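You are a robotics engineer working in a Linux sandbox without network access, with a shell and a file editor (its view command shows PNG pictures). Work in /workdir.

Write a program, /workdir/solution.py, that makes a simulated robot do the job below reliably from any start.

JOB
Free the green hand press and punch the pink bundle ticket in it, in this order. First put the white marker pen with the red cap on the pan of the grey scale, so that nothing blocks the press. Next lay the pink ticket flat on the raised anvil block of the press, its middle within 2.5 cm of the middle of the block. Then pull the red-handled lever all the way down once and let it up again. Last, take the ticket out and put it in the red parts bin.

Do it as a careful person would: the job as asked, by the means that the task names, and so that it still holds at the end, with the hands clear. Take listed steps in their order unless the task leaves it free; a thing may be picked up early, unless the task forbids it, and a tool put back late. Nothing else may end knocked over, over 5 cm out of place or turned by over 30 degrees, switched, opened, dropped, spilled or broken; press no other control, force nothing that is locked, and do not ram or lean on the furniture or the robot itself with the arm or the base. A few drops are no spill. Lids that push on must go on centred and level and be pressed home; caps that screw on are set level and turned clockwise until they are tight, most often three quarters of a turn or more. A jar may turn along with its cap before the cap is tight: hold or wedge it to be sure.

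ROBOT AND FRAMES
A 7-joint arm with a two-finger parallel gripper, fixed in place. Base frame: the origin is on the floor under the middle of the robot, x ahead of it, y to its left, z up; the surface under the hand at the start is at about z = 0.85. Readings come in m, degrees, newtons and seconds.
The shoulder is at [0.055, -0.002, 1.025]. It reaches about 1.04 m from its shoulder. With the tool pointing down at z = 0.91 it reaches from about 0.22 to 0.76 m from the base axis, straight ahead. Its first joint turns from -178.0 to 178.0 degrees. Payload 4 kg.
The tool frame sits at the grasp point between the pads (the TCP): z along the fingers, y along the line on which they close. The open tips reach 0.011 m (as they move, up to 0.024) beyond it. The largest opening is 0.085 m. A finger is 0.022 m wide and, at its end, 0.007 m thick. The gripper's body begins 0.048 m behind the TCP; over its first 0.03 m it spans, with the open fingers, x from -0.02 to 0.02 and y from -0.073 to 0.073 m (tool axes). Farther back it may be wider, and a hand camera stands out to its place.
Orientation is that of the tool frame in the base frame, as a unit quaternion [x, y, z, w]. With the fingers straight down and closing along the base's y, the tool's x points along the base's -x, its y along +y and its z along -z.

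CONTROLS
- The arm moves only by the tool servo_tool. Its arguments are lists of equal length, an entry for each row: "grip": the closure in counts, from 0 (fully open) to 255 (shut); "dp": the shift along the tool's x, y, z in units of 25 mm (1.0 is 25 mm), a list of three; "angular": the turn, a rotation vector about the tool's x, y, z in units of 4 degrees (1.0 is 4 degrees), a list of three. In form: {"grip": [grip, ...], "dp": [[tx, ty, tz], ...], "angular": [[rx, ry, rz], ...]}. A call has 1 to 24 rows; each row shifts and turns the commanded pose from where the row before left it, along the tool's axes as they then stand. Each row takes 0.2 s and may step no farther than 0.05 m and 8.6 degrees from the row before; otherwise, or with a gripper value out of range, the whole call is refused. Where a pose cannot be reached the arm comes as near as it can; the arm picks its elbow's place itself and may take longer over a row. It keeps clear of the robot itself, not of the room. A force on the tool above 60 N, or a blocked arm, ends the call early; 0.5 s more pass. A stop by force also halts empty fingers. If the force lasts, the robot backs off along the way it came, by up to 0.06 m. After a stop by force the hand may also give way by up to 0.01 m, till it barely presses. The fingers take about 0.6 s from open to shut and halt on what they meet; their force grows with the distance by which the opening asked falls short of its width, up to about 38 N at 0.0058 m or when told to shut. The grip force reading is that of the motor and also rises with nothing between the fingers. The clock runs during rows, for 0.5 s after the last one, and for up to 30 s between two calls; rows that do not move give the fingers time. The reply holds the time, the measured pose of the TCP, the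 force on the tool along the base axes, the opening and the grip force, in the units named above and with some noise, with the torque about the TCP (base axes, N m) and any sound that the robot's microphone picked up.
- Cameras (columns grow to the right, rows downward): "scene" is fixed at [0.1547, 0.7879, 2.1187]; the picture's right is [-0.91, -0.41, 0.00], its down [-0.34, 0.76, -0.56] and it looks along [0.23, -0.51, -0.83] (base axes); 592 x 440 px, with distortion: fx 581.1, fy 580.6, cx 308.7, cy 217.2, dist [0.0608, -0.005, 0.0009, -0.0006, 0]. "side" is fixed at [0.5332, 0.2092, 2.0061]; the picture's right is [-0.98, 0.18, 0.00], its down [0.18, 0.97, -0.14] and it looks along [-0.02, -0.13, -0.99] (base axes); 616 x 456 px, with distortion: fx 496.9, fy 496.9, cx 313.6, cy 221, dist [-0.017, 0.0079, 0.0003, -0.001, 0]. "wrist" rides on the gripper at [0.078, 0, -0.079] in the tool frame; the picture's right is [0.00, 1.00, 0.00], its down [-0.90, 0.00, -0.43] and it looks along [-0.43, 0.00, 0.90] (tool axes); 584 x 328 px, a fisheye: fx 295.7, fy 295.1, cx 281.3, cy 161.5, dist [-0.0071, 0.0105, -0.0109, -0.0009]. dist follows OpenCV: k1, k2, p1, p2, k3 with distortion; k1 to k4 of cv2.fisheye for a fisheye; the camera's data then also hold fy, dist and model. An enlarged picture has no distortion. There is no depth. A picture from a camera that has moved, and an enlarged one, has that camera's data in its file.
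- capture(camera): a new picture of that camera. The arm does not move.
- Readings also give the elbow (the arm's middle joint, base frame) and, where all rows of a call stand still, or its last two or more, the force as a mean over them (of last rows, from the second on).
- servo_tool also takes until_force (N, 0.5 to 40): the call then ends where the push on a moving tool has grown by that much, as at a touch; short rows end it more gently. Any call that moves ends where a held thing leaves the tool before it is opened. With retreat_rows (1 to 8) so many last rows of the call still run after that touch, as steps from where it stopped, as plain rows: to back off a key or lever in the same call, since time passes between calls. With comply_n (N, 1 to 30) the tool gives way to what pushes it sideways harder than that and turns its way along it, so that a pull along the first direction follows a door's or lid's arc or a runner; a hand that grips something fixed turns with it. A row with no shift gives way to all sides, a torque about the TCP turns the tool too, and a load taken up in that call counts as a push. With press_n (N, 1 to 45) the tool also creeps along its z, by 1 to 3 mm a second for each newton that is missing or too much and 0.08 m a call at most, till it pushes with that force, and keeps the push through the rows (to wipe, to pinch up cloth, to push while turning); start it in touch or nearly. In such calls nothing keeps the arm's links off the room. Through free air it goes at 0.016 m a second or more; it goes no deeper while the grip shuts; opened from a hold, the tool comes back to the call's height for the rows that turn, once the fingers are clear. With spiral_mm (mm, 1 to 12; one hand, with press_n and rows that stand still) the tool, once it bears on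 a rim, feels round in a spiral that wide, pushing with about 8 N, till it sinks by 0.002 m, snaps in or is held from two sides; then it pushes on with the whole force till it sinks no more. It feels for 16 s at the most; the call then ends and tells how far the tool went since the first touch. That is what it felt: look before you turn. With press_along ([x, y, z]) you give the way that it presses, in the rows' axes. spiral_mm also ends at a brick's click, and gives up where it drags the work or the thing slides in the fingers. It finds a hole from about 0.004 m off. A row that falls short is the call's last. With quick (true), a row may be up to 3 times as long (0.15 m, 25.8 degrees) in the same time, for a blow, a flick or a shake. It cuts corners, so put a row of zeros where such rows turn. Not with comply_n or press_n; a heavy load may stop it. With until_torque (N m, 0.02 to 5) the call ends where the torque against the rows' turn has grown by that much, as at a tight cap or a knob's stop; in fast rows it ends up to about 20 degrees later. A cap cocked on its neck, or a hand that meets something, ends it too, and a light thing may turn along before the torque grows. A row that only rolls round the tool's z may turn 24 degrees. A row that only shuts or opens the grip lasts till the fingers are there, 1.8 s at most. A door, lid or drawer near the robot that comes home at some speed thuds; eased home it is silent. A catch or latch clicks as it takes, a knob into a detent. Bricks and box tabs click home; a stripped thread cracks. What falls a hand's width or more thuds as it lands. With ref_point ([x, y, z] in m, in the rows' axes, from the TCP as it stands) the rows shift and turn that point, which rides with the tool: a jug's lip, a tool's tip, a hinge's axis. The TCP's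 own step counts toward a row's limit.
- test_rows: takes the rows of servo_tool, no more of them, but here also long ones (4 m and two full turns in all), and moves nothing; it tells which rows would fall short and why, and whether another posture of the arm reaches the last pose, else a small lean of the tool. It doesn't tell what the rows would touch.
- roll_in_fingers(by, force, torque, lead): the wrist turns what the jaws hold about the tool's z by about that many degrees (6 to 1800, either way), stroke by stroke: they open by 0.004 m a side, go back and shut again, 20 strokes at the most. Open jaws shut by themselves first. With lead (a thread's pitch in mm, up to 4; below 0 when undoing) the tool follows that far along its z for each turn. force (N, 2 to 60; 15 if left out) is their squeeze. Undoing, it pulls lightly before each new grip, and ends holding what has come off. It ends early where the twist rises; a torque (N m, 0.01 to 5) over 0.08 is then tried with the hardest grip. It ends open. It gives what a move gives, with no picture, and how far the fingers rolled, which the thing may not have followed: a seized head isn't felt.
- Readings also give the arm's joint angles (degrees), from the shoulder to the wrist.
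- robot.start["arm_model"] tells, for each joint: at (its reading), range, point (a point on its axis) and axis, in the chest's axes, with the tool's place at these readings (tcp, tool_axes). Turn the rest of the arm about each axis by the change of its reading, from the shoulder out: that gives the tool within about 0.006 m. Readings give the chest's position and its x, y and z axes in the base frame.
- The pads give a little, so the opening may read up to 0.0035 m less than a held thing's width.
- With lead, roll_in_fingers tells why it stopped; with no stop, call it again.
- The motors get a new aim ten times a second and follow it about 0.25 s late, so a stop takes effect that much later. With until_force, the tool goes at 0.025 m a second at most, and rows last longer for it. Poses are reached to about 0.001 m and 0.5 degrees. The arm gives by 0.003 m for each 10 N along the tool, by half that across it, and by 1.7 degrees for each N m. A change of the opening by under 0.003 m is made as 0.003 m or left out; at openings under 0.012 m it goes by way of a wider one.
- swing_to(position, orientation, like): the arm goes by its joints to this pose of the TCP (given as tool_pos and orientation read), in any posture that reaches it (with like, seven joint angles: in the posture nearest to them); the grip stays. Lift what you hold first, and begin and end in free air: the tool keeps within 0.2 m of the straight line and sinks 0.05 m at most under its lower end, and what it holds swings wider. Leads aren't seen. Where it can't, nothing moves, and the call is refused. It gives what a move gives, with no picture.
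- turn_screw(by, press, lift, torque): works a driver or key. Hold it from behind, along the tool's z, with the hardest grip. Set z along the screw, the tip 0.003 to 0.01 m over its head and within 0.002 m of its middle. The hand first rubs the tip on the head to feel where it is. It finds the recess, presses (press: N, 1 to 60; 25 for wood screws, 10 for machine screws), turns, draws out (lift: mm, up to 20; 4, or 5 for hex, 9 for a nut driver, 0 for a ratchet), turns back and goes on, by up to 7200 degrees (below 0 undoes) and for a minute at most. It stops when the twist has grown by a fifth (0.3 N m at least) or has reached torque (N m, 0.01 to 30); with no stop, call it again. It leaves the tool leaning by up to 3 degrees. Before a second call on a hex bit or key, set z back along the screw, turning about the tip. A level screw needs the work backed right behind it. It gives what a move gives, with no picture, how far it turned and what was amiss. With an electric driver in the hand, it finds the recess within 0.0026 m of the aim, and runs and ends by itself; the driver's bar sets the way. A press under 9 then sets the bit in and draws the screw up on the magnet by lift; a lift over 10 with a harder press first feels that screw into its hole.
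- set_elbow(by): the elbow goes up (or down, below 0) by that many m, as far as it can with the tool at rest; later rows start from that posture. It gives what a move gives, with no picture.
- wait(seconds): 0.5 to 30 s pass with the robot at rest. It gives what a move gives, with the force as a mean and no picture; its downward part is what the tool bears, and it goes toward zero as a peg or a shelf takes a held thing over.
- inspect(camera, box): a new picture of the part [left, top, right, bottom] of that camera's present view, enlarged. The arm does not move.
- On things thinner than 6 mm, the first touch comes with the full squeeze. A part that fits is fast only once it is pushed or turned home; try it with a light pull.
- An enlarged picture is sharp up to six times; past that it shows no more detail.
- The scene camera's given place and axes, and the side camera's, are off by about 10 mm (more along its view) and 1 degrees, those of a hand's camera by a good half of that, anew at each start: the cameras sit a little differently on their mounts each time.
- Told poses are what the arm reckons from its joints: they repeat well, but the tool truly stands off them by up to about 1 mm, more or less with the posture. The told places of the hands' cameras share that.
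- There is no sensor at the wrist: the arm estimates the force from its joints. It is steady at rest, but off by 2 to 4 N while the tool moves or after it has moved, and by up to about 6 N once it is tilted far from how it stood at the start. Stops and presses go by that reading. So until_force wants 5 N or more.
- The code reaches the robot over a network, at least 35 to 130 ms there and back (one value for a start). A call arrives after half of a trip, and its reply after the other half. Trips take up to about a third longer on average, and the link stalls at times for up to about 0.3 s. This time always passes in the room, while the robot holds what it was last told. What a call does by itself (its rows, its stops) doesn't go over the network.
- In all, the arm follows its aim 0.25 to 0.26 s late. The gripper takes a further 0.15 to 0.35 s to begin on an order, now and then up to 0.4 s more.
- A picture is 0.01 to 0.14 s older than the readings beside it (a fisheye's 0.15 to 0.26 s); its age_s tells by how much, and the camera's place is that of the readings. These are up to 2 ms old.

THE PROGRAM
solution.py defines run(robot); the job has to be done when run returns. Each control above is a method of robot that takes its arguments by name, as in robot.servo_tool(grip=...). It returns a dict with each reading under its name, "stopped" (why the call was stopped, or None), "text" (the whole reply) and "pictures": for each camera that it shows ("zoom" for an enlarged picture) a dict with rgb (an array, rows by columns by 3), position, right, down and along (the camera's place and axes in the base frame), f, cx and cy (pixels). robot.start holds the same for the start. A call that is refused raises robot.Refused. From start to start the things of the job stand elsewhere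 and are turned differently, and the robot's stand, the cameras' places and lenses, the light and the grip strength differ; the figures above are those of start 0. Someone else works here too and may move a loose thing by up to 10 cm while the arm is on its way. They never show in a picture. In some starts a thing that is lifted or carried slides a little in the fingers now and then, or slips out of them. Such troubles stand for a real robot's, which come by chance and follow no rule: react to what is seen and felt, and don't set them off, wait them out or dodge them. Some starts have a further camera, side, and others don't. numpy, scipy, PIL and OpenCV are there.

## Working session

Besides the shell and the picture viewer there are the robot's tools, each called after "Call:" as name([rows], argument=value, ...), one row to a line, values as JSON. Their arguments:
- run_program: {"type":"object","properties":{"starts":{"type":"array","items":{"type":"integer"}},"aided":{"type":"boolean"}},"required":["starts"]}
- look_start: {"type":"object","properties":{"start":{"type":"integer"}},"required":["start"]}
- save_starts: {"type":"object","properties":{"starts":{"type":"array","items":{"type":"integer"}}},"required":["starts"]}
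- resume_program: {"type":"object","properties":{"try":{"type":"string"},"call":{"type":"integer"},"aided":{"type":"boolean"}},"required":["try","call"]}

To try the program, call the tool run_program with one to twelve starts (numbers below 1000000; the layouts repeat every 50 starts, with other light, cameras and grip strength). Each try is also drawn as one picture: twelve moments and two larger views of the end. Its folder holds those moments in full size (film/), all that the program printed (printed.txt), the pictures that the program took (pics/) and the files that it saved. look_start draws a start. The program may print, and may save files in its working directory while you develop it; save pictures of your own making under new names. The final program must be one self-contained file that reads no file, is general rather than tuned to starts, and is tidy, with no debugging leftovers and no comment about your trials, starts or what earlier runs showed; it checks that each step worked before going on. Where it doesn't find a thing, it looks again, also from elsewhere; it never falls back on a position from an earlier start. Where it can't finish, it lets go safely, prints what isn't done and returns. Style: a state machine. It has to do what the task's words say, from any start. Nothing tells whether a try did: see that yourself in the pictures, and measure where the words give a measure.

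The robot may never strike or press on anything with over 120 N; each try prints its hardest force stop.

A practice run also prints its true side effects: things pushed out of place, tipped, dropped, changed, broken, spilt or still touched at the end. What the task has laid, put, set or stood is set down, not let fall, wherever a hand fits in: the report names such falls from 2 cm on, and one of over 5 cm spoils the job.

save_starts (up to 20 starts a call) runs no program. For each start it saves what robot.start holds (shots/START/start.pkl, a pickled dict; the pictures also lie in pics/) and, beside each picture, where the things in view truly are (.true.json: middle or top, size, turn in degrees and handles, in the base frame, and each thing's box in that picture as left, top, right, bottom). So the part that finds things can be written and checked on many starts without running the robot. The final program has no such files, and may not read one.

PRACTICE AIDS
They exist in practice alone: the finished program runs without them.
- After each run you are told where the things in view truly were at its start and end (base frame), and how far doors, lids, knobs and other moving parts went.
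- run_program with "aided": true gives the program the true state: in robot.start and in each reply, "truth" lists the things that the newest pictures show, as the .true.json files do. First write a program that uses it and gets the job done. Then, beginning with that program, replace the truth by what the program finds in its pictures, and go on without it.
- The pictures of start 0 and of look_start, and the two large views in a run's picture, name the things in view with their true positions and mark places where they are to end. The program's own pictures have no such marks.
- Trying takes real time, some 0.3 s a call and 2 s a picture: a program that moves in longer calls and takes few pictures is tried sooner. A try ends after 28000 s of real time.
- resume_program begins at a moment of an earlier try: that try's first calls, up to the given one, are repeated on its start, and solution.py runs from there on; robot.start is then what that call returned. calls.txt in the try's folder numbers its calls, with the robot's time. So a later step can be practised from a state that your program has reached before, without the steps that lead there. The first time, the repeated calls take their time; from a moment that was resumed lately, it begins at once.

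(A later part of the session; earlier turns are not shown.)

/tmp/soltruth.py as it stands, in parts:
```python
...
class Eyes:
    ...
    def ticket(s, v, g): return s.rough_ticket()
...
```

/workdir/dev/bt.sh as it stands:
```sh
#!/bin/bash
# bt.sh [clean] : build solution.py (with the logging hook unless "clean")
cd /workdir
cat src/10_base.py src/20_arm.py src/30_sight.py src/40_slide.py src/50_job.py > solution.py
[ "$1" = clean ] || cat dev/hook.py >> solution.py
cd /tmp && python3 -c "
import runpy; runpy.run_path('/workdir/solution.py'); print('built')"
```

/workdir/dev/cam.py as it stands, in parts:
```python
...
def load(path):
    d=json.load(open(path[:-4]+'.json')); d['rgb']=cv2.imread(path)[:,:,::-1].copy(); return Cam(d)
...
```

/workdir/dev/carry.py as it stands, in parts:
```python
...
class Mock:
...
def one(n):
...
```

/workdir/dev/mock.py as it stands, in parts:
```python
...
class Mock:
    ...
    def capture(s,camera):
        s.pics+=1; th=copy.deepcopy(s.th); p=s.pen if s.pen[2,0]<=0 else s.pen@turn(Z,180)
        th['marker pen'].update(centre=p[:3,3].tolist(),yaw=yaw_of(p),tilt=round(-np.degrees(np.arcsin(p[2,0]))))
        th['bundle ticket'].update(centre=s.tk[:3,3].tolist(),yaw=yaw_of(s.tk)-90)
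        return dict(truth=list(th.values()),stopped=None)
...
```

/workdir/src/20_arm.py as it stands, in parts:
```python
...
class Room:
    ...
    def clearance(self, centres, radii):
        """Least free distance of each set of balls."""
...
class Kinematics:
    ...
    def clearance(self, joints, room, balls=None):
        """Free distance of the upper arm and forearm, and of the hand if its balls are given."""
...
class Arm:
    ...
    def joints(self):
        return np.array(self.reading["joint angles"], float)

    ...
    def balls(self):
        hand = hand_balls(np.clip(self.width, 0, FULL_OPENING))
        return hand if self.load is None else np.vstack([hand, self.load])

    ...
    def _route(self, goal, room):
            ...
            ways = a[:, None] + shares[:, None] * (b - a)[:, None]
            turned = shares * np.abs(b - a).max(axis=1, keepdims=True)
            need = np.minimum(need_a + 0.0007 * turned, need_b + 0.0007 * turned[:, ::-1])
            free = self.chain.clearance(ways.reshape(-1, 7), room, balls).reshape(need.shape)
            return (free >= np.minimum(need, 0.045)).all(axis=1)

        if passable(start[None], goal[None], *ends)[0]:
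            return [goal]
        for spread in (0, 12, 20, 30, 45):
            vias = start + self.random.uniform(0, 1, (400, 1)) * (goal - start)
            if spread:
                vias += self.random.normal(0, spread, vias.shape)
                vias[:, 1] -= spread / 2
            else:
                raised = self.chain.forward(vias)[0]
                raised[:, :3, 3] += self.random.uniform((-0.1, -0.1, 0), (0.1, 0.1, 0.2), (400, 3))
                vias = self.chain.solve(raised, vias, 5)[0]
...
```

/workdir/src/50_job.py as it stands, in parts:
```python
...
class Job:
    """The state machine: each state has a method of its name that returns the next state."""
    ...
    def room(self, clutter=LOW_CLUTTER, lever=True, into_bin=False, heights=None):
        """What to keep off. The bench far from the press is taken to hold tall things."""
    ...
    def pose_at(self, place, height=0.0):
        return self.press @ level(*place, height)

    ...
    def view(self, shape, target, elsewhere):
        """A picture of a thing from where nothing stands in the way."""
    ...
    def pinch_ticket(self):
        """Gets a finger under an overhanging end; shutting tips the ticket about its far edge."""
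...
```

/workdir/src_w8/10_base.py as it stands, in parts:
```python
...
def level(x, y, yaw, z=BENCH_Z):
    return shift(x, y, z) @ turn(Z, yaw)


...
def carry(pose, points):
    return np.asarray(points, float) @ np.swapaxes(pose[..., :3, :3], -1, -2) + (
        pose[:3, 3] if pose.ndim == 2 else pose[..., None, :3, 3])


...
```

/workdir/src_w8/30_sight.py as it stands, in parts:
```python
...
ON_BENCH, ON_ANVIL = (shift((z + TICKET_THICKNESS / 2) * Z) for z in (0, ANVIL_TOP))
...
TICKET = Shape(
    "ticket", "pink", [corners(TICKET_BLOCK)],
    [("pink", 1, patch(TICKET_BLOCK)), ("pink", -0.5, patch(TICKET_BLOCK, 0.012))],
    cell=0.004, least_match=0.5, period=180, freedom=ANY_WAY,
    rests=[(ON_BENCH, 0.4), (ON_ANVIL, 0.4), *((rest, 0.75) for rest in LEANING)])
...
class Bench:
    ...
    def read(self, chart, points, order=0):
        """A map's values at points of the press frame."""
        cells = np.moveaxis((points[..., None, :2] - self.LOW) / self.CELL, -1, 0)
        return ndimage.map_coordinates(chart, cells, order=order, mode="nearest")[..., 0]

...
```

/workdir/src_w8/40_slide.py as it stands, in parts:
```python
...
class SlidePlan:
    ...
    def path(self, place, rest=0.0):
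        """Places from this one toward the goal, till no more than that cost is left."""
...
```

```bash
cd /workdir && cat > dev/t9.py <<'E'
import sys; sys.argv=sys.argv[:1]
exec(open('/workdir/dev/carry.py').read().split('def one(n)')[0])
np.set_printoptions(precision=3,suppress=True,linewidth=150)
def mk(n,jit):
    th={t['name']:t for c in ['scene','side','wrist'] for f in [f'/workdir/shots/{n}/pics/000_{c}.true.json'] if os.path.exists(f) for t in json.load(open(f))['things']}
    a=th['snap press anvil']; m=Mock(n); j=Job(m); j.press=level(*a['top'][:2],a['yaw']+90)
    j.bench=type('B',(),dict(left=0.121,front=-0.335))(); b=th['packed bin']; j.bin=level(*b['centre'][:2],b['yaw']-90)
    j.arm.random=np.random.default_rng(jit)
    j.eyes.take=lambda *a: None; j.confirm=lambda shape,pose,*a: pose; j.punched=True; j.ticket=j.pose_at((-0.026,0.011,0))@ON_ANVIL
    return m,j
if __name__=='__main__':
  for jit in range(8):
    m,j=mk(2,jit)
    j.view(TICKET,j.ticket[:3,3],False)
    c0=j.arm.choose
    def ch(*a):
        i,q=c0(*a); print(jit,'from',j.arm.joints.round(),'chose',i,q.round(),'ends',j.arm.chain.clearance(np.array([j.arm.joints,q]),j.room(),j.arm.balls())); return i,q
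    j.arm.choose=ch
    b0=j.begin
    def bg(*a):
        try: return b0(*a)
        except Unreachable as e: print('   ',e); raise
    j.begin=bg
    print('   ',j.pinch_ticket())
E
python3 dev/t9.py
```

```text
0 from [-143.  -62.  -78.   70.  -50.   92. -150.] chose 2 [ 27.  39.  -1. 117. -80. -70. -65.] ends [0.036 0.087]
    State.BIN_TICKET
1 from [-143.  -62.  -78.   70.  -50.   92. -150.] chose 2 [ 28.  38.   1. 117. -81. -69. -65.] ends [0.036 0.087]
    there is no clear way there
    State.FREE_TICKET
2 from [-143.  -62.  -78.   70.  -50.   92. -150.] chose 2 [ 28.  38.  -0. 117. -80. -69. -65.] ends [0.036 0.087]
    there is no clear way there
    State.FREE_TICKET
3 from [-143.  -62.  -78.   70.  -50.   92. -150.] chose 2 [ 26.  39.  -2. 117. -80. -71. -65.] ends [0.036 0.087]
    State.BIN_TICKET
4 from [-143.  -62.  -78.   70.  -50.   92. -150.] chose 2 [ 28.  38.  -0. 117. -80. -69. -65.] ends [0.036 0.087]
    State.BIN_TICKET
5 from [-143.  -62.  -78.   70.  -50.   92. -150.] chose 2 [ 27.  39.  -1. 117. -80. -70. -65.] ends [0.036 0.087]
    State.BIN_TICKET
6 from [-143.  -62.  -78.   70.  -50.   92. -150.] chose 2 [ 28.  38.   1. 117. -81. -69. -65.] ends [0.036 0.087]
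    State.BIN_TICKET
7 from [-143.  -62.  -78.   70.  -50.   92. -150.] chose 2 [ 27.  38.  -1. 117. -80. -70. -65.] ends [0.036 0.087]
    State.BIN_TICKET
```

```bash
cd /workdir && cp src_w8/20_arm.py src/20_arm.py && sed -i 's/for spread in (0, 12, 20, 30, 45):/for spread in (0, 12, 20, 30, 45, 20, 30, 45, 60):/' src/20_arm.py && export OMP_NUM_THREADS=1 OPENBLAS_NUM_THREADS=1 && python3 dev/t9.py | grep -v from | sort | uniq -c; diff -r src_w8 src; python3 dev/binroom.py | (head -6; echo ...; tail -5); dev/bt.sh
```

```text
      8     State.BIN_TICKET
diff -r src_w8/20_arm.py src/20_arm.py
248c248
<         for spread in (0, 12, 20, 30, 45):
---
>         for spread in (0, 12, 20, 30, 45, 20, 30, 45, 60):
diff -r src_w8/50_job.py src/50_job.py
27a28
> SLIP_ROOM = 0.035
603a605
>         The ticket may slide in the fingers, and buckles if its edge is pushed, so it gets room.
605c607
<         stands, routines, preferences = [], [], []
---
>         room, stands, routines, preferences = self.room(0, into_bin=True), [], [], []
614c616
<             lookout = hover @ shift(0.04, 0, -0.06) @ turn(Y, 17)
---
>             lookout = hover @ shift(-0.07 * Z) @ turn(Y, 17)
617c619,620
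<             preferences.append(abs(lean) / 60 - abs(pitch) / 16 - 8 * abs(along))
---
>             spare = min(room.hand_clearance([lookout, hover], self.arm.load).min(), SLIP_ROOM)
>             preferences.append(abs(lean) / 60 - abs(pitch) / 16 - 8 * abs(along) + 200 * spare)
619c622
<         index = self.begin(routines, self.room(0, into_bin=True), balls, preferences, 0.015)
---
>         index = self.begin(routines, room, balls, preferences, 0.015)
failed []
n [binx, ticket-wall, hand-wall, ticket-bin, hand-bin, ticket-lever, along, across] tilt margin
26 [308  41  73  20   3  59   0 -37] 20 11
26 [308  41  72  20   3  66   0 -37] 20 11
49 [309  41  72  20   3  93   0  37] 20 8
49 [309  41  72  20   3  70   0  37] 20 8
...
built
```

Call:
run_program(starts=[49,126,115,128])

```text
start 49: the program ran to its end; ended at 276 s after 143 calls; force stops 0; side effects: none; picture: runs/045_start49/film.png
truly, at the start (base frame, m): marker pen middle [0.523, 0.479, 0.907], turned 1.0 degrees; bench scale pan top [0.394, 0.12, 0.868], turned -90.0 degrees; bundle ticket middle [0.332, 0.452, 0.851], turned 90.0 degrees; snap press anvil top [0.541, 0.48, 0.89], turned -90.0 degrees; snap press lever middle [0.532, 0.48, 1.046], turned to -55.0 degrees (shut -55.0, open 0.0); packed bin middle [0.731, -0.05, 0.912], turned -91.0 degrees; bench scale tare button middle [0.29, 0.065, 0.869], slid to -0.0 (shut 0.0, open 0.002); bench scale middle [0.376, 0.12, 0.859], turned -90.0 degrees; sealer arm middle [0.556, -0.186, 0.985], turned to -16.0 degrees (shut -16.0, open 0.0); poly bag middle [0.349, -0.14, 0.85], its own corners [[0.276, -0.09, 0.85], [0.276, -0.19, 0.851], [0.416, -0.19, 0.85], [0.416, -0.09, 0.85]], 100% lying open; zero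 key middle [0.562, 0.256, 0.897], slid to -0.0 (shut 0.0, open 0.005); bag sealer middle [0.556, -0.22, 0.9], turned -90.0 degrees; poly bag middle [0.349, -0.265, 0.85], its own corners [[0.276, -0.215, 0.85], [0.276, -0.315, 0.851], [0.416, -0.315, 0.85], [0.416, -0.215, 0.85]], 100% lying open; leather tab middle [0.376, 0.32, 0.852], turned -90.0 degrees; count key middle [0.562, 0.299, 0.897], slid to -0.0 (shut 0.0, open 0.005); tally counter middle [0.556, 0.28, 0.871], turned -90.0 degrees
truly, at the end (base frame, m): 
truly, parts that move: snap press lever turns from -55 (shut) to 0 (open) degrees: -55 at the start, -55 to 0 on the way, -55 at the end; bench scale tare button slides from 0 (shut) to 2 (open) mm: -0 at the start, -0 to -0 on the way, -0 at the end; sealer arm turns from -16 (shut) to 0 (open) degrees: -16 at the start, -16 to -16 on the way, -16 at the end; zero key slides from 0 (shut) to 5 (open) mm: -0 at the start, -0 to -0 on the way, -0 at the end; count key slides from 0 (shut) to 5 (open) mm: -0 at the start, -0 to -0 on the way, -0 at the end; top left drawer unit drawer slides from 0 (shut) to 475 (open) mm: 0 at the start, 0 to 0 on the way, 0 at the end

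start 126: the program ran to its end; ended at 321 s after 172 calls; force stops 0; side effects: none; picture: runs/045_start126/film.png
truly, at the start (base frame, m): marker pen middle [0.523, 0.379, 0.907], turned 1.0 degrees; bench scale pan top [0.394, 0.02, 0.868], turned -90.0 degrees; bundle ticket middle [0.35, 0.448, 0.851], turned 90.0 degrees; snap press anvil top [0.541, 0.38, 0.89], turned -90.0 degrees; snap press lever middle [0.532, 0.38, 1.046], turned to -55.0 degrees (shut -55.0, open 0.0); packed bin middle [0.732, -0.089, 0.912], turned 90.0 degrees; bench scale middle [0.376, 0.02, 0.859], turned -90.0 degrees; bench scale tare button middle [0.29, -0.035, 0.869], slid to -0.0 (shut 0.0, open 0.002); zero key middle [0.562, 0.156, 0.897], slid to -0.0 (shut 0.0, open 0.005); sealer arm middle [0.556, -0.286, 0.985], turned to -16.0 degrees (shut -16.0, open 0.0); poly bag middle [0.349, -0.24, 0.85], its own corners [[0.276, -0.19, 0.85], [0.276, -0.29, 0.851], [0.416, -0.29, 0.85], [0.416, -0.19, 0.85]], 100% lying open; leather tab middle [0.376, 0.22, 0.852], turned -90.0 degrees; count key middle [0.562, 0.199, 0.897], slid to -0.0 (shut 0.0, open 0.005); tally counter middle [0.556, 0.18, 0.871], turned -90.0 degrees; bag sealer middle [0.556, -0.32, 0.9], turned -90.0 degrees; poly bag middle [0.349, -0.365, 0.85], its own corners [[0.276, -0.315, 0.85], [0.276, -0.415, 0.851], [0.416, -0.415, 0.85], [0.416, -0.315, 0.85]], 100% lying open
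truly, at the end (base frame, m): marker pen middle [0.397, 0.022, 0.877], turned -135.0 degrees; bench scale pan top [0.394, 0.02, 0.868], turned -90.0 degrees; bundle ticket middle [0.732, -0.113, 0.855], turned -174.0 degrees; snap press anvil top [0.541, 0.38, 0.89], turned -90.0 degrees; snap press lever middle [0.532, 0.38, 1.046], turned to -55.0 degrees (shut -55.0, open 0.0); packed bin middle [0.732, -0.09, 0.913], turned 90.0 degrees; bench scale middle [0.376, 0.02, 0.859], turned -90.0 degrees; bench scale tare button middle [0.29, -0.035, 0.869], slid to -0.0 (shut 0.0, open 0.002); zero key middle [0.562, 0.156, 0.897], slid to -0.0 (shut 0.0, open 0.005); leather tab middle [0.376, 0.22, 0.852], turned -90.0 degrees; count key middle [0.562, 0.199, 0.897], slid to -0.0 (shut 0.0, open 0.005); tally counter middle [0.556, 0.18, 0.871], turned -90.0 degrees; poly bag middle [0.349, -0.24, 0.85], its own corners [[0.276, -0.19, 0.85], [0.276, -0.29, 0.851], [0.416, -0.29, 0.85], [0.416, -0.19, 0.85]], 100% lying open; sealer arm middle [0.556, -0.286, 0.985], turned to -16.0 degrees (shut -16.0, open 0.0)
truly, parts that move: snap press lever turns from -55 (shut) to 0 (open) degrees: -55 at the start, -55 to 0 on the way, -55 at the end; bench scale tare button slides from 0 (shut) to 2 (open) mm: -0 at the start, -0 to -0 on the way, -0 at the end; zero key slides from 0 (shut) to 5 (open) mm: -0 at the start, -0 to -0 on the way, -0 at the end; sealer arm turns from -16 (shut) to 0 (open) degrees: -16 at the start, -16 to -16 on the way, -16 at the end; count key slides from 0 (shut) to 5 (open) mm: -0 at the start, -0 to -0 on the way, -0 at the end; second left drawer unit drawer slides from 0 (shut) to 475 (open) mm: 0 at the start, 0 to 0 on the way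, 0 at the end
PINCH_TICKET: the fingers did not get the ticket

start 115: the program ran to its end; ended at 270 s after 139 calls; force stops 0; side effects: none; picture: runs/045_start115/film.png
truly, at the start (base frame, m): marker pen middle [0.603, -0.137, 0.907], turned -44.0 degrees; bench scale pan top [0.257, -0.3, 0.868], turned -135.0 degrees; bundle ticket middle [0.497, -0.066, 0.851], turned 45.0 degrees; snap press anvil top [0.616, -0.149, 0.89], turned -135.0 degrees; snap press lever middle [0.61, -0.143, 1.046], turned to -55.0 degrees (shut -55.0, open 0.0); packed bin middle [0.408, -0.646, 0.912], turned -42.0 degrees; leather tab middle [0.386, -0.146, 0.852], turned -135.0 degrees; count key middle [0.503, -0.292, 0.897], slid to -0.0 (shut 0.0, open 0.005); zero key middle [0.472, -0.322, 0.897], slid to -0.0 (shut 0.0, open 0.005); bench scale middle [0.245, -0.287, 0.859], turned -135.0 degrees; tally counter middle [0.485, -0.301, 0.871], turned -135.0 degrees; bench scale tare button middle [0.145, -0.265, 0.869], slid to -0.0 (shut 0.0, open 0.002)
truly, at the end (base frame, m): marker pen middle [0.26, -0.298, 0.877], turned 179.0 degrees; bench scale pan top [0.257, -0.3, 0.868], turned -135.0 degrees; bundle ticket middle [0.43, -0.667, 0.855], turned 48.0 degrees; snap press anvil top [0.616, -0.149, 0.89], turned -135.0 degrees; snap press lever middle [0.61, -0.143, 1.046], turned to -55.0 degrees (shut -55.0, open 0.0); packed bin middle [0.409, -0.646, 0.913], turned -42.0 degrees; bench scale middle [0.245, -0.287, 0.859], turned -135.0 degrees; bench scale tare button middle [0.145, -0.265, 0.869], slid to -0.0 (shut 0.0, open 0.002); zero key middle [0.472, -0.322, 0.897], slid to -0.0 (shut 0.0, open 0.005); leather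 tab middle [0.386, -0.146, 0.852], turned -135.0 degrees; count key middle [0.503, -0.292, 0.897], slid to -0.0 (shut 0.0, open 0.005); tally counter middle [0.485, -0.301, 0.871], turned -135.0 degrees; poly bag middle [0.042, -0.452, 0.85], its own corners [[0.025, -0.365, 0.85], [-0.045, -0.436, 0.851], [0.054, -0.535, 0.85], [0.125, -0.464, 0.85]], 100% lying open; sealer arm middle [0.156, -0.63, 0.985], turned to -16.0 degrees (shut -16.0, open 0.0)
truly, parts that move: snap press lever turns from -55 (shut) to 0 (open) degrees: -55 at the start, -55 to -0 on the way, -55 at the end; count key slides from 0 (shut) to 5 (open) mm: -0 at the start, -0 to -0 on the way, -0 at the end; zero key slides from 0 (shut) to 5 (open) mm: -0 at the start, -0 to -0 on the way, -0 at the end; bench scale tare button slides from 0 (shut) to 2 (open) mm: -0 at the start, -0 to -0 on the way, -0 at the end; sealer arm turns from -16 (shut) to 0 (open) degrees: -16 at the start, -16 to -16 on the way, -16 at the end; second left drawer unit drawer slides from 0 (shut) to 475 (open) mm: 0 at the start, 0 to 0 on the way, 0 at the end

start 128: the program ran to its end; ended at 310 s after 193 calls; force stops 0; side effects: none; picture: runs/045_start128/film.png
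truly, at the start (base frame, m): marker pen middle [0.523, 0.429, 0.907], turned 1.0 degrees; bench scale pan top [0.394, 0.07, 0.868], turned -90.0 degrees; bundle ticket middle [0.451, 0.251, 0.851], turned 90.0 degrees; snap press anvil top [0.541, 0.43, 0.89], turned -90.0 degrees; snap press lever middle [0.532, 0.43, 1.046], turned to -55.0 degrees (shut -55.0, open 0.0); packed bin middle [0.747, -0.119, 0.912], turned -4.0 degrees; bench scale tare button middle [0.29, 0.015, 0.869], slid to -0.0 (shut 0.0, open 0.002); bench scale middle [0.376, 0.07, 0.859], turned -90.0 degrees; sealer arm middle [0.556, -0.236, 0.985], turned to -16.0 degrees (shut -16.0, open 0.0); poly bag middle [0.349, -0.19, 0.85], its own corners [[0.276, -0.14, 0.85], [0.276, -0.24, 0.851], [0.416, -0.24, 0.85], [0.416, -0.14, 0.85]], 100% lying open; zero key middle [0.562, 0.206, 0.897], slid to -0.0 (shut 0.0, open 0.005); leather tab middle [0.376, 0.27, 0.852], turned -90.0 degrees; count key middle [0.562, 0.249, 0.897], slid to -0.0 (shut 0.0, open 0.005); tally counter middle [0.556, 0.23, 0.871], turned -90.0 degrees; bag sealer middle [0.556, -0.27, 0.9], turned -90.0 degrees; poly bag middle [0.349, -0.315, 0.85], its own corners [[0.276, -0.265, 0.85], [0.276, -0.365, 0.851], [0.416, -0.365, 0.85], [0.416, -0.265, 0.85]], 100% lying open
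truly, at the end (base frame, m): 
truly, parts that move: snap press lever turns from -55 (shut) to 0 (open) degrees: -55 at the start, -55 to 0 on the way, -55 at the end; bench scale tare button slides from 0 (shut) to 2 (open) mm: -0 at the start, -0 to -0 on the way, -0 at the end; sealer arm turns from -16 (shut) to 0 (open) degrees: -16 at the start, -16 to -16 on the way, -16 at the end; zero key slides from 0 (shut) to 5 (open) mm: -0 at the start, -0 to -0 on the way, -0 at the end; count key slides from 0 (shut) to 5 (open) mm: -0 at the start, -0 to -0 on the way, -0 at the end; top left drawer unit drawer slides from 0 (shut) to 475 (open) mm: 0 at the start, 0 to 0 on the way, 0 at the end; second left drawer unit drawer slides from 0 (shut) to 475 (open) mm: 0 at the start, 0 to 0 on the way, 0 at the end; third left drawer unit drawer slides from 0 (shut) to 475 (open) mm: -0 at the start, -0 to -0 on the way, -0 at the end
BIN_TICKET: what the hand held slipped out of the fingers
```

```bash
cd /workdir && for s in 49 126 115 128; do echo == $s; awk '/^STATE bin_ticket/{p=1} p' runs/045_start$s/log.txt | grep -v carried | cut -c1-150 | head -24; done; echo; grep -B4 -A10 TROUBLE runs/045_start126/log.txt | cut -c1-140; python3 - <<'E'
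import cv2,numpy as np,glob,re
ims=[]
for s in (49,126,115,128):
    d=f'/workdir/runs/045_start{s}/'; L=open(d+'log.txt').read()
    a=re.findall(r'#(\d+) wrist',L[L.index('STATE bin_ticket'):])
    row=[]
    for i in (a[0],a[-2],a[-1]):
        im=cv2.imread(d+'pics/%03d_wrist.png'%int(i)); cv2.putText(im,f'{s}:{i}',(5,25),0,0.8,(0,255,255),2); row.append(im)
    ims.append(np.hstack(row))
cv2.imwrite('/workdir/dev/m1.png',np.vstack(ims))
E
```

```text
== 49
STATE bin_ticket call 123 t 231.3
   begin 127 115 of 216 q [ 72  18   7  67  22 105 -60] cpu 0.9
  pic 130 #150 wrist t 249.7 
   fit bin shown 0.828 matched 0.902 at [ 193 -531    0] yaw 180 tilt 0
   touch 134 True left 34.6 F [1.3 1.8 0.7]
STATE find_ticket call 136 t 266.1
   begin 138 4 of 104 q [-6 28  0 54 -2 73  6] cpu 0.2
  pic 139 #160 wrist t 270.7 
   find ticket shown 1.0 matched 1.0 at [ 194 -553    6] yaw 93 tilt 2 cpu 0.1
   fit ticket shown 1.0 matched 1.0 at [ 194 -553    1] yaw 93 tilt 0
STATE find_pen call 139 t 270.7
   begin 142 4 of 104 q [ 36 -15  -1 114  17  61 -42] cpu 0.2
  pic 143 #165 wrist t 276.3 
   find pen shown 1.0 matched 0.972 at [-147 -360   29] yaw 134 tilt 11 cpu 0.6
   find scale shown 1.0 matched 0.984 at [-163 -361    0] yaw 0 tilt 0 cpu 0.2
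END t 276.3 calls 143 cpu 13 True True True
== 126
STATE bin_ticket call 150 t 275.3
   begin 155 7 of 216 q [ 74   5  14  84  24  99 -55] cpu 0.8
  pic 157 #181 wrist t 292.5 
   fit bin shown 0.914 matched 0.895 at [ 190 -471    0] yaw 0 tilt 0
   touch 162 True left 35.7 F [-0.4  0.7  0.3]
STATE find_ticket call 165 t 310.9
   begin 167 4 of 104 q [-12  29  -4  52  -2  74  10] cpu 0.2
  pic 168 #193 wrist t 315.3 
   find ticket shown 1.0 matched 0.99 at [ 190 -493    5] yaw 96 tilt 3 cpu 0.1
   fit ticket shown 1.0 matched 1.0 at [ 190 -493    1] yaw 96 tilt 0
STATE find_pen call 168 t 315.3
   begin 171 4 of 104 q [  6 -20   0 117   3  58  -7] cpu 0.2
  pic 172 #198 wrist t 321.2 
   find pen shown 1.0 matched 0.875 at [-145 -358   27] yaw 45 tilt 0 cpu 1.7
   find scale shown 1.0 matched 0.976 at [-167 -360    0] yaw 0 tilt 0 cpu 0.2
END t 321.2 calls 172 cpu 15 True True True
== 115
STATE bin_ticket call 117 t 217.8
   begin 123 88 of 216 q [   3    5   -2   84   26   90 -140] cpu 1.1
  pic 125 #147 wrist t 240.3 
   fit bin shown 0.904 matched 0.888 at [ 209 -497    0] yaw -87 tilt 0
   touch 129 True left 34.9 F [0.2 1.3 1.8]
STATE find_ticket call 131 t 257.9
   begin 134 43 of 104 q [-69  36   1  40  -6  78 -24] cpu 0.4
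  pic 135 #158 wrist t 263.8 
   find ticket shown 1.0 matched 0.99 at [ 236 -497    8] yaw -178 tilt 4 cpu 0.1
   fit ticket shown 1.0 matched 0.99 at [ 237 -496    1] yaw -177 tilt 0
STATE find_pen call 135 t 263.8
   begin 138 3 of 104 q [-31 -10   2 110  24  67 -64] cpu 0.2
  pic 139 #163 wrist t 270.0 
   find pen shown 1.0 matched 0.972 at [-146 -360   30] yaw 44 tilt 12 cpu 0.6
   find scale shown 0.952 matched 0.983 at [-165 -360    0] yaw -0 tilt 0 cpu 0.2
END t 270.0 calls 139 cpu 15 True True True
== 128
STATE bin_ticket call 176 t 276.6
   begin 178 133 of 216 q [ 25  -8 -11  92   4  74  51] cpu 1.2
  pic 180 #214 wrist t 288.4 
   fit bin shown 0.915 matched 0.874 at [ 211 -550    0] yaw -94 tilt 0
   stop 184 stopped in row 18: the held thing left the tool; the commanded pose is now the measured one
TROUBLE bin_ticket what the hand held slipped out of the fingers
STATE recover call 184 t 296.0
STATE find_ticket call 186 t 299.7
   begin 188 29 of 104 q [ -9  29   3  53 -12  74  59] cpu 0.2
  pic 189 #224 wrist t 304.1 
   find ticket shown 1.0 matched 1.0 at [ 212 -538    7] yaw 3 tilt 1 cpu 0.1
   fit ticket shown 1.0 matched 1.0 at [ 212 -539    1] yaw 3 tilt 0
STATE find_pen call 189 t 304.1
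   begin 192 5 of 104 q [-13 -13   0 112 -23  68  65] cpu 0.2
  pic 193 #229 wrist t 309.7 
   find pen shown 1.0 matched 0.972 at [-145 -363   30] yaw 45 tilt 12 cpu 0.5
   find scale shown 1.0 matched 1.0 at [-163 -362    0] yaw 0 tilt 0 cpu 0.2
END t 309.7 calls 193 cpu 14 True True True

STATE pinch_ticket call 61 t 109.8
   begin 67 0 of 6 q [  98   56   -4   81 -106  -88  -49] cpu 0.3
  pic 68 #82 wrist t 124.4 
   fit ticket shown 0.644 matched 1.0 at [-174  102    1] yaw 0 tilt 0
TROUBLE pinch_ticket the fingers did not get the ticket
STATE recover call 71 t 131.5
STATE find_ticket call 74 t 135.9
   begin 78 5 of 104 q [ 62  14   0  90   9  52 -21] cpu 0.2
  pic 79 #94 wrist t 146.9 
   find ticket shown 1.0 matched 1.0 at [-207   24   -1] yaw -0 tilt 1 cpu 0.1
   begin 81 5 of 104 q [ 61   3  -1 103   9  49 -21] cpu 0.2
  pic 82 #98 wrist t 149.3 
   find ticket shown 1.0 matched 1.0 at [-207   23    0] yaw -0 tilt 1 cpu 0.1
   fit ticket shown 1.0 matched 1.0 at [-207   24    1] yaw -0 tilt 0
STATE slide_ticket call 82 t 149.3[ WARN:0@0.007] global loadsave.cpp:275 findDecoder imread_('/workdir/runs/045_start49/pics/150_wrist.png'): can't open/read file: check file path/integrity
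[ WARN:0@0.007] global loadsave.cpp:275 findDecoder imread_('/workdir/runs/045_start49/pics/160_wrist.png'): can't open/read file: check file path/integrity
[ WARN:0@0.007] global loadsave.cpp:275 findDecoder imread_('/workdir/runs/045_start49/pics/165_wrist.png'): can't open/read file: check file path/integrity
[ WARN:0@0.008] global loadsave.cpp:275 findDecoder imread_('/workdir/runs/045_start126/pics/181_wrist.png'): can't open/read file: check file path/integrity
[ WARN:0@0.008] global loadsave.cpp:275 findDecoder imread_('/workdir/runs/045_start126/pics/193_wrist.png'): can't open/read file: check file path/integrity
[ WARN:0@0.008] global loadsave.cpp:275 findDecoder imread_('/workdir/runs/045_start126/pics/198_wrist.png'): can't open/read file: check file path/integrity
[ WARN:0@0.008] global loadsave.cpp:275 findDecoder imread_('/workdir/runs/045_start115/pics/147_wrist.png'): can't open/read file: check file path/integrity
[ WARN:0@0.008] global loadsave.cpp:275 findDecoder imread_('/workdir/runs/045_start115/pics/158_wrist.png'): can't open/read file: check file path/integrity
[ WARN:0@0.008] global loadsave.cpp:275 findDecoder imread_('/workdir/runs/045_start115/pics/163_wrist.png'): can't open/read file: check file path/integrity
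[ WARN:0@0.008] global loadsave.cpp:275 findDecoder imread_('/workdir/runs/045_start128/pics/214_wrist.png'): can't open/read file: check file path/integrity
[ WARN:0@0.008] global loadsave.cpp:275 findDecoder imread_('/workdir/runs/045_start128/pics/224_wrist.png'): can't open/read file: check file path/integrity
[ WARN:0@0.008] global loadsave.cpp:275 findDecoder imread_('/workdir/runs/045_start128/pics/229_wrist.png'): can't open/read file: check file path/integrity
Traceback (most recent call last):
  File "<stdin>", line 10, in <module>
cv2.error: OpenCV(4.12.0) :-1: error: (-5:Bad argument) in function 'imwrite'
> Overload resolution failed:
>  - img data type = object is not supported
>  - Expected Ptr<cv::UMat> for argument 'img'
```

View /workdir/dev/m1.png

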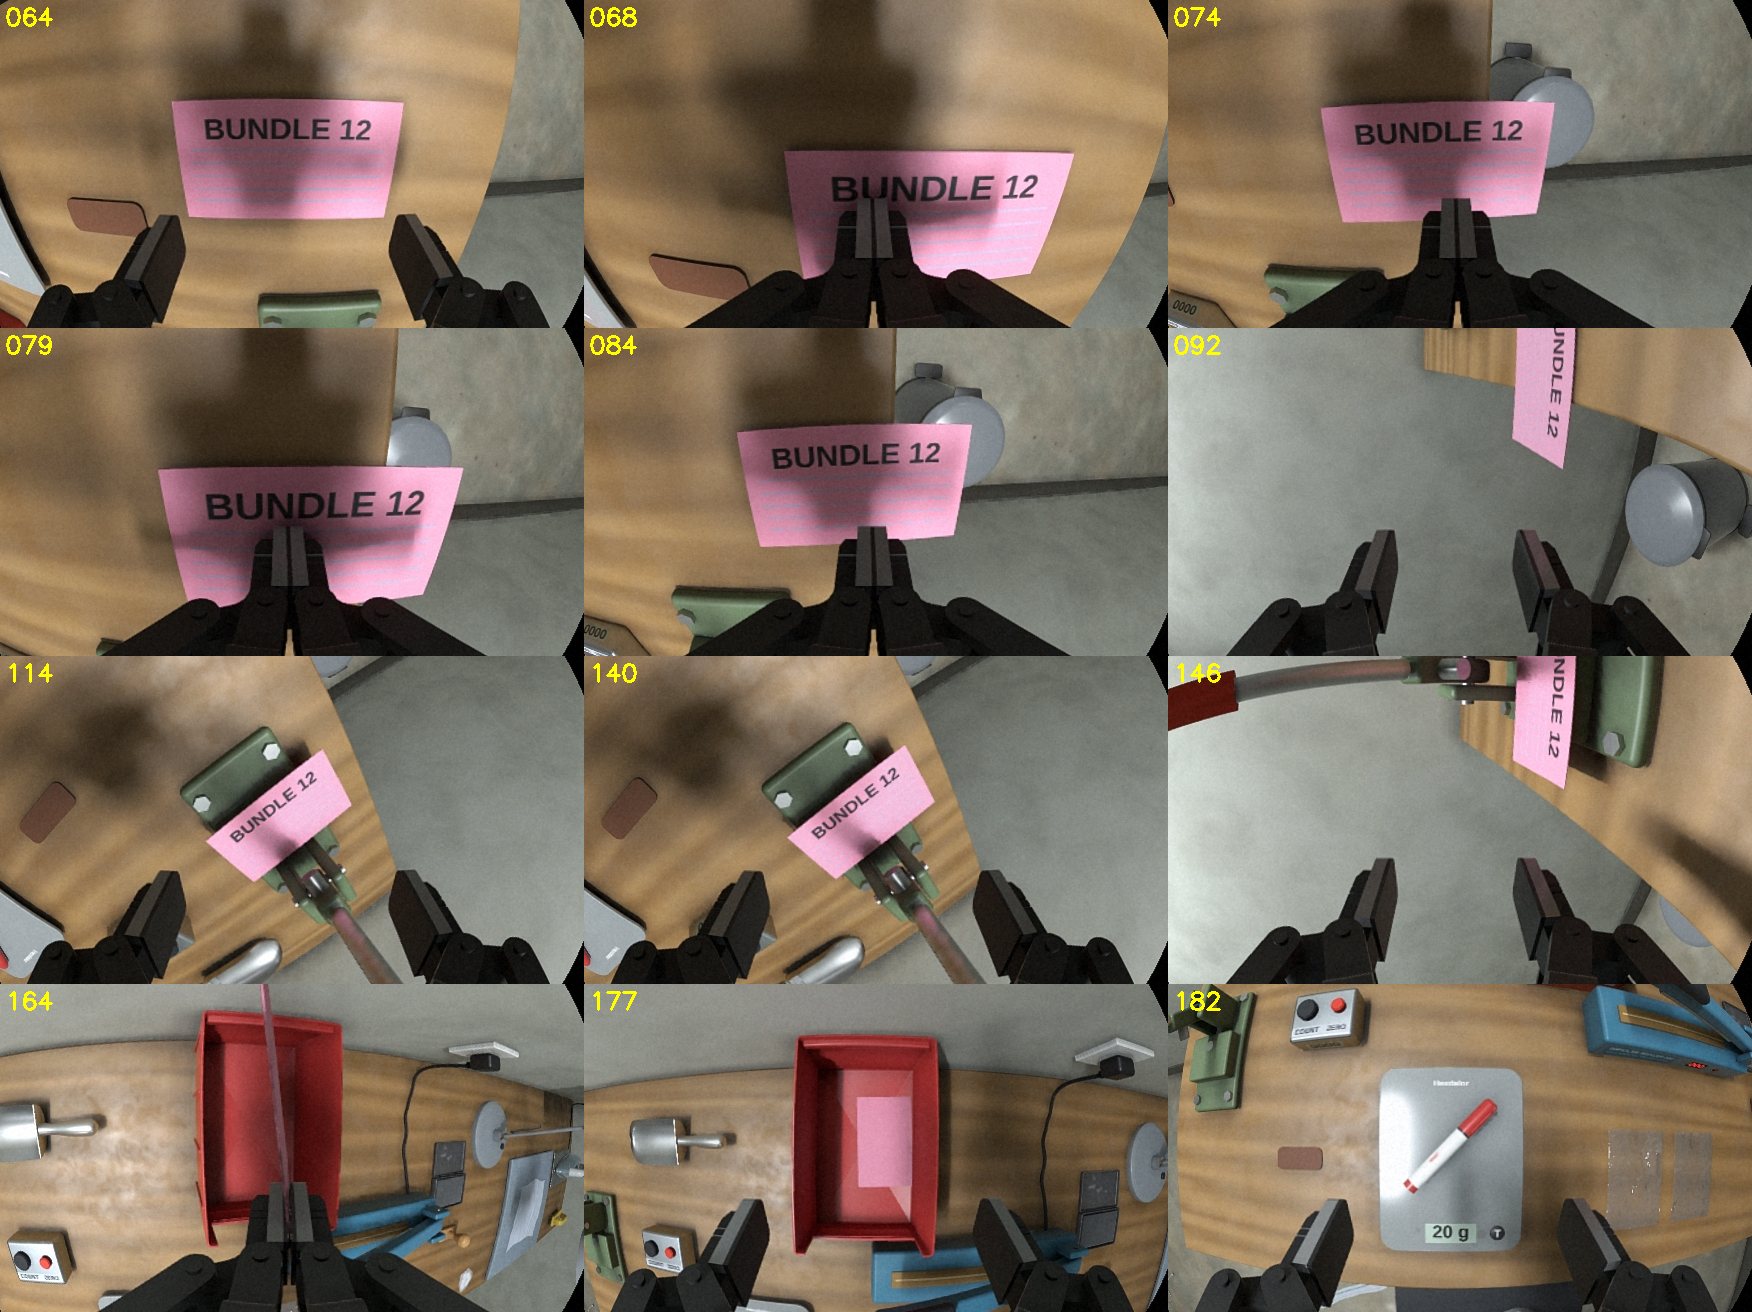

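```bash
cd /workdir && cat > dev/ends.py <<'E'
import cv2,numpy as np,glob,sys
run=sys.argv[1]; picks=[int(x) for x in sys.argv[2].split(',')]; ims=[]
for s in sys.argv[3:]:
    P=sorted(glob.glob(f'/workdir/runs/{run}_start{s}/pics/*_wrist.png')); row=[]
    for k in picks:
        im=cv2.resize(cv2.imread(P[k]),(438,246),interpolation=cv2.INTER_AREA); cv2.putText(im,f'{s}:{P[k].split("/")[-1][:3]}',(5,20),0,0.6,(0,255,255),2); row.append(im)
    ims.append(np.hstack(row))
cv2.imwrite('/workdir/dev/m1.png',np.vstack(ims))
E
python3 dev/ends.py 045 -3,-2,-1 49 126 115 128; cp solution.py /tmp/sol_hook.py; cat > solution.py <<'E'
def run(robot):
    for r in (robot.start, robot.capture(camera="scene")):
        print(r["t"], r["tool_pos"], r["wrist_force"], r["grip_width"], [(k["name"], k.get("centre")) for k in r.get("truth", []) if "ticket" in k["name"]])
E
```

```text
(no output)
```

View /workdir/dev/m1.png

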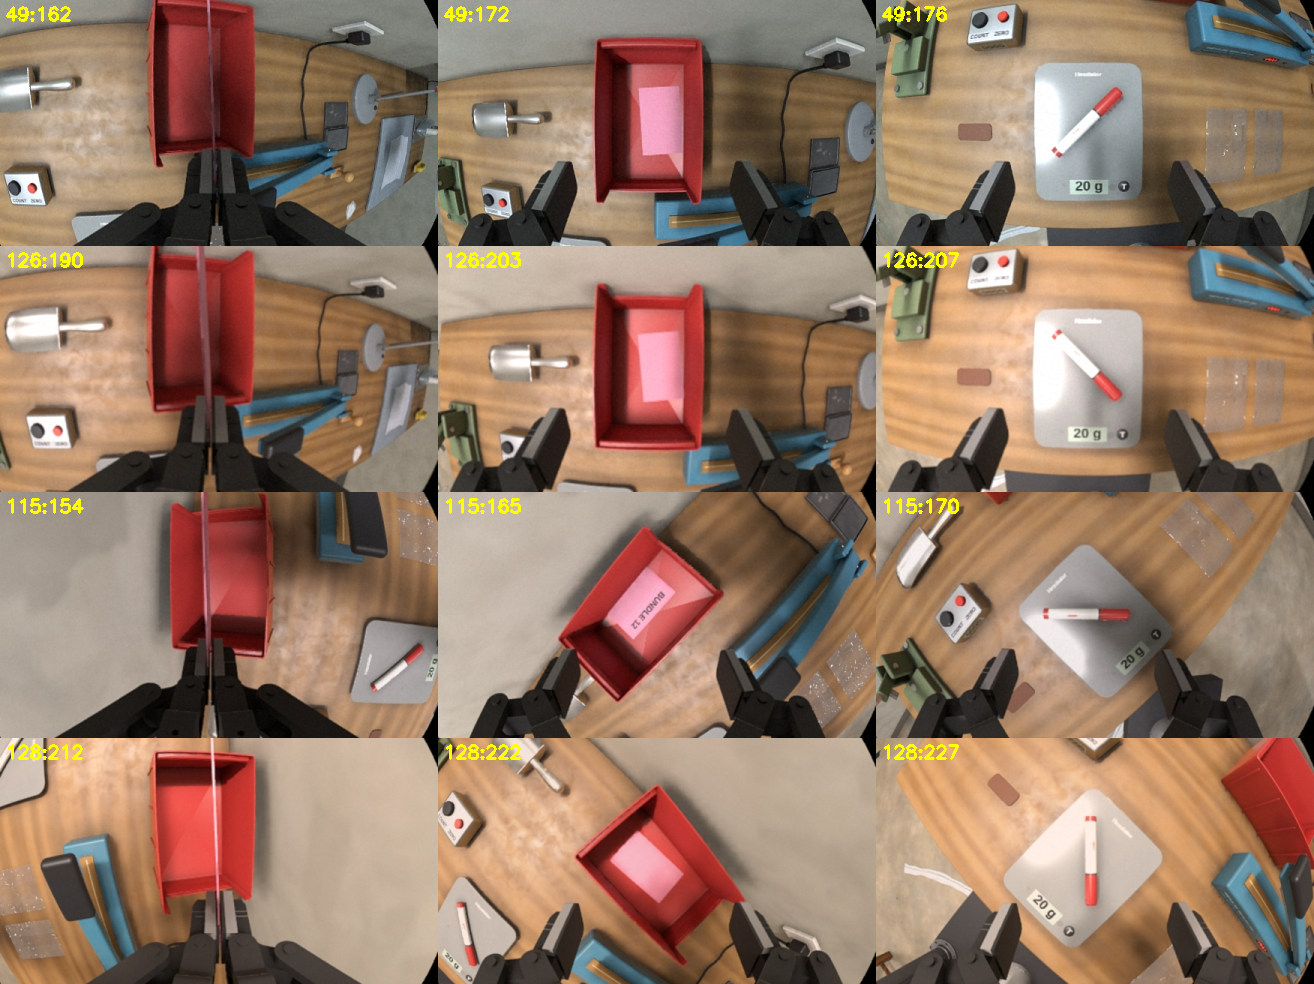

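Call:
resume_program(try="045_start126", call=69, aided=true)

```text
start 126: the program crashed; ended at 126 s after 1 calls; force stops 0; side effects: none; picture: runs/046_start126/film.png
truly, at the start (base frame, m): marker pen middle [0.523, 0.379, 0.907], turned 1.0 degrees; bench scale pan top [0.394, 0.02, 0.868], turned -90.0 degrees; bundle ticket middle [0.35, 0.448, 0.851], turned 90.0 degrees; snap press anvil top [0.541, 0.38, 0.89], turned -90.0 degrees; snap press lever middle [0.532, 0.38, 1.046], turned to -55.0 degrees (shut -55.0, open 0.0); packed bin middle [0.732, -0.089, 0.912], turned 90.0 degrees; bench scale middle [0.376, 0.02, 0.859], turned -90.0 degrees; bench scale tare button middle [0.29, -0.035, 0.869], slid to -0.0 (shut 0.0, open 0.002); zero key middle [0.562, 0.156, 0.897], slid to -0.0 (shut 0.0, open 0.005); sealer arm middle [0.556, -0.286, 0.985], turned to -16.0 degrees (shut -16.0, open 0.0); poly bag middle [0.349, -0.24, 0.85], its own corners [[0.276, -0.19, 0.85], [0.276, -0.29, 0.851], [0.416, -0.29, 0.85], [0.416, -0.19, 0.85]], 100% lying open; leather tab middle [0.376, 0.22, 0.852], turned -90.0 degrees; count key middle [0.562, 0.199, 0.897], slid to -0.0 (shut 0.0, open 0.005); tally counter middle [0.556, 0.18, 0.871], turned -90.0 degrees; bag sealer middle [0.556, -0.32, 0.9], turned -90.0 degrees; poly bag middle [0.349, -0.365, 0.85], its own corners [[0.276, -0.315, 0.85], [0.276, -0.415, 0.851], [0.416, -0.415, 0.85], [0.416, -0.315, 0.85]], 100% lying open
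truly, at the end (base frame, m): marker pen middle [0.397, 0.022, 0.877], turned -135.0 degrees; bench scale pan top [0.394, 0.02, 0.868], turned -90.0 degrees; bundle ticket middle [0.336, 0.41, 0.851], turned 90.0 degrees; snap press anvil top [0.541, 0.38, 0.89], turned -90.0 degrees; snap press lever middle [0.532, 0.38, 1.046], turned to -55.0 degrees (shut -55.0, open 0.0); packed bin middle [0.732, -0.089, 0.912], turned 90.0 degrees; leather tab middle [0.376, 0.22, 0.852], turned -90.0 degrees; count key middle [0.562, 0.199, 0.897], slid to -0.0 (shut 0.0, open 0.005)
truly, parts that move: snap press lever turns from -55 (shut) to 0 (open) degrees: -55 at the start, -55 to -55 on the way, -55 at the end; bench scale tare button slides from 0 (shut) to 2 (open) mm: -0 at the start, -0 to -0 on the way, -0 at the end; zero key slides from 0 (shut) to 5 (open) mm: -0 at the start, -0 to -0 on the way, -0 at the end; sealer arm turns from -16 (shut) to 0 (open) degrees: -16 at the start, -16 to -16 on the way, -16 at the end; count key slides from 0 (shut) to 5 (open) mm: -0 at the start, -0 to -0 on the way, -0 at the end; second left drawer unit drawer slides from 0 (shut) to 475 (open) mm: 0 at the start, 0 to 0 on the way, 0 at the end
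126.1 [0.2868, 0.5436, 0.8677] [-1.1, 0.4, 0.2] 0.0504 [('bundle ticket', [0.353, 0.451, 0.851])]
Traceback (most recent call last):
  File "solution.py", line 3, in run
    print(r["t"], r["tool_pos"], r["wrist_force"], r["grip_width"], [(k["name"], k.get("centre")) for k in r.get("truth", []) if "ticket" in k["name"]])
          ~^^^^^
KeyError: 't'
```

```bash
cd /workdir && rm -rf src_w9 && cp -r src src_w9 && dev/bt.sh clean && python3 dev/lint.py; grep -n -i -E "truth|open\(|imwrite|debug|start [0-9]|trial|hook" solution.py; md5sum solution.py; cp solution.py dev/final_v2.py; ls runs | grep -E "start10[0-9][0-9]$"; sed -n '/def bin_ticket/,/states: trouble/p' solution.py
```

```text
built
unused run
1700 lines
a31b28895d12be1521161711326f367c  solution.py
    def bin_ticket(self):
        """Stands the ticket on the bin's floor, leaning, and lets it tip over.

        The hand turns downward over clear bench, and then goes straight across to the bin.
        The ticket may slide in the fingers, and buckles if its edge is pushed, so it gets room.
        """
        room, stands, routines, preferences = self.room(0, into_bin=True), [], [], []
        for yaw, lean, pitch, across, along in product(
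                (0, 180), (-20, -12, 12, 20), (0, 8, -8), (0.02, 0.035, 0.05), (-0.025, 0, 0.025)):
            rise = BIN_FLOOR + TICKET_HALF[1] * np.sin(np.radians(abs(pitch)))
            edge = turn(Z, yaw) @ shift(along, np.sign(lean) * across, rise)
            middle = edge @ turn(X, 180 + lean) @ turn(Y, pitch) @ shift(-TICKET_HALF[0] * Z)
            stands.append(middle @ shift(-self.in_hand[:3, 3]))
            tool = self.bin @ stands[-1]
            hover = tool @ shift(-0.2 * Z)
            lookout = hover @ shift(-0.07 * Z) @ turn(Y, 17)
            aside = (carry(self.press, CLEAR_SPOT) - (lookout @ self.in_hand)[:3, 3]) * (1, 1, 0)
            routines.append([shift(aside) @ lookout, lookout, hover, tool])
            spare = min(room.hand_clearance([lookout, hover], self.arm.load).min(), SLIP_ROOM)
            preferences.append(abs(lean) / 60 - abs(pitch) / 16 - 8 * abs(along) + 200 * spare)
        balls = np.vstack([hand_balls(0.028), self.arm.load])
        index = self.begin(routines, room, balls, preferences, 0.015)
        stand = stands[index]
        self.arm.move(routines[index][1])
        self.check_hold()
        pose = self.confirm(BIN, self.bin)
        if pose is None:
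            self.bin = self.locate(BIN, self.bin)[0]
            return State.BIN_TICKET
        self.bin, tool = pose, pose @ stand
        self.arm.move(tool @ shift(-0.2 * Z))
        self.way_out = [tool @ shift(-0.2 * Z)]
        self.arm.move(tool @ shift(-0.12 * Z), step=0.025)
        for _ in range(3):
            if not self.arm.touch(tool @ shift(0.03 * Z)):
                raise Trouble("the ticket did not meet the bin's floor")
            short = (inv(self.arm.pose) @ tool)[2, 3]
            if short < 0.015:
                break
        if short > 0.035:
            raise Trouble("something is in the way into the bin")
        self.let_go(0.028, 6)
        self.ticket = self.bin
        self.back_out()
        return State.FIND_TICKET

    # ------------------------------------------------------------ states: trouble
```

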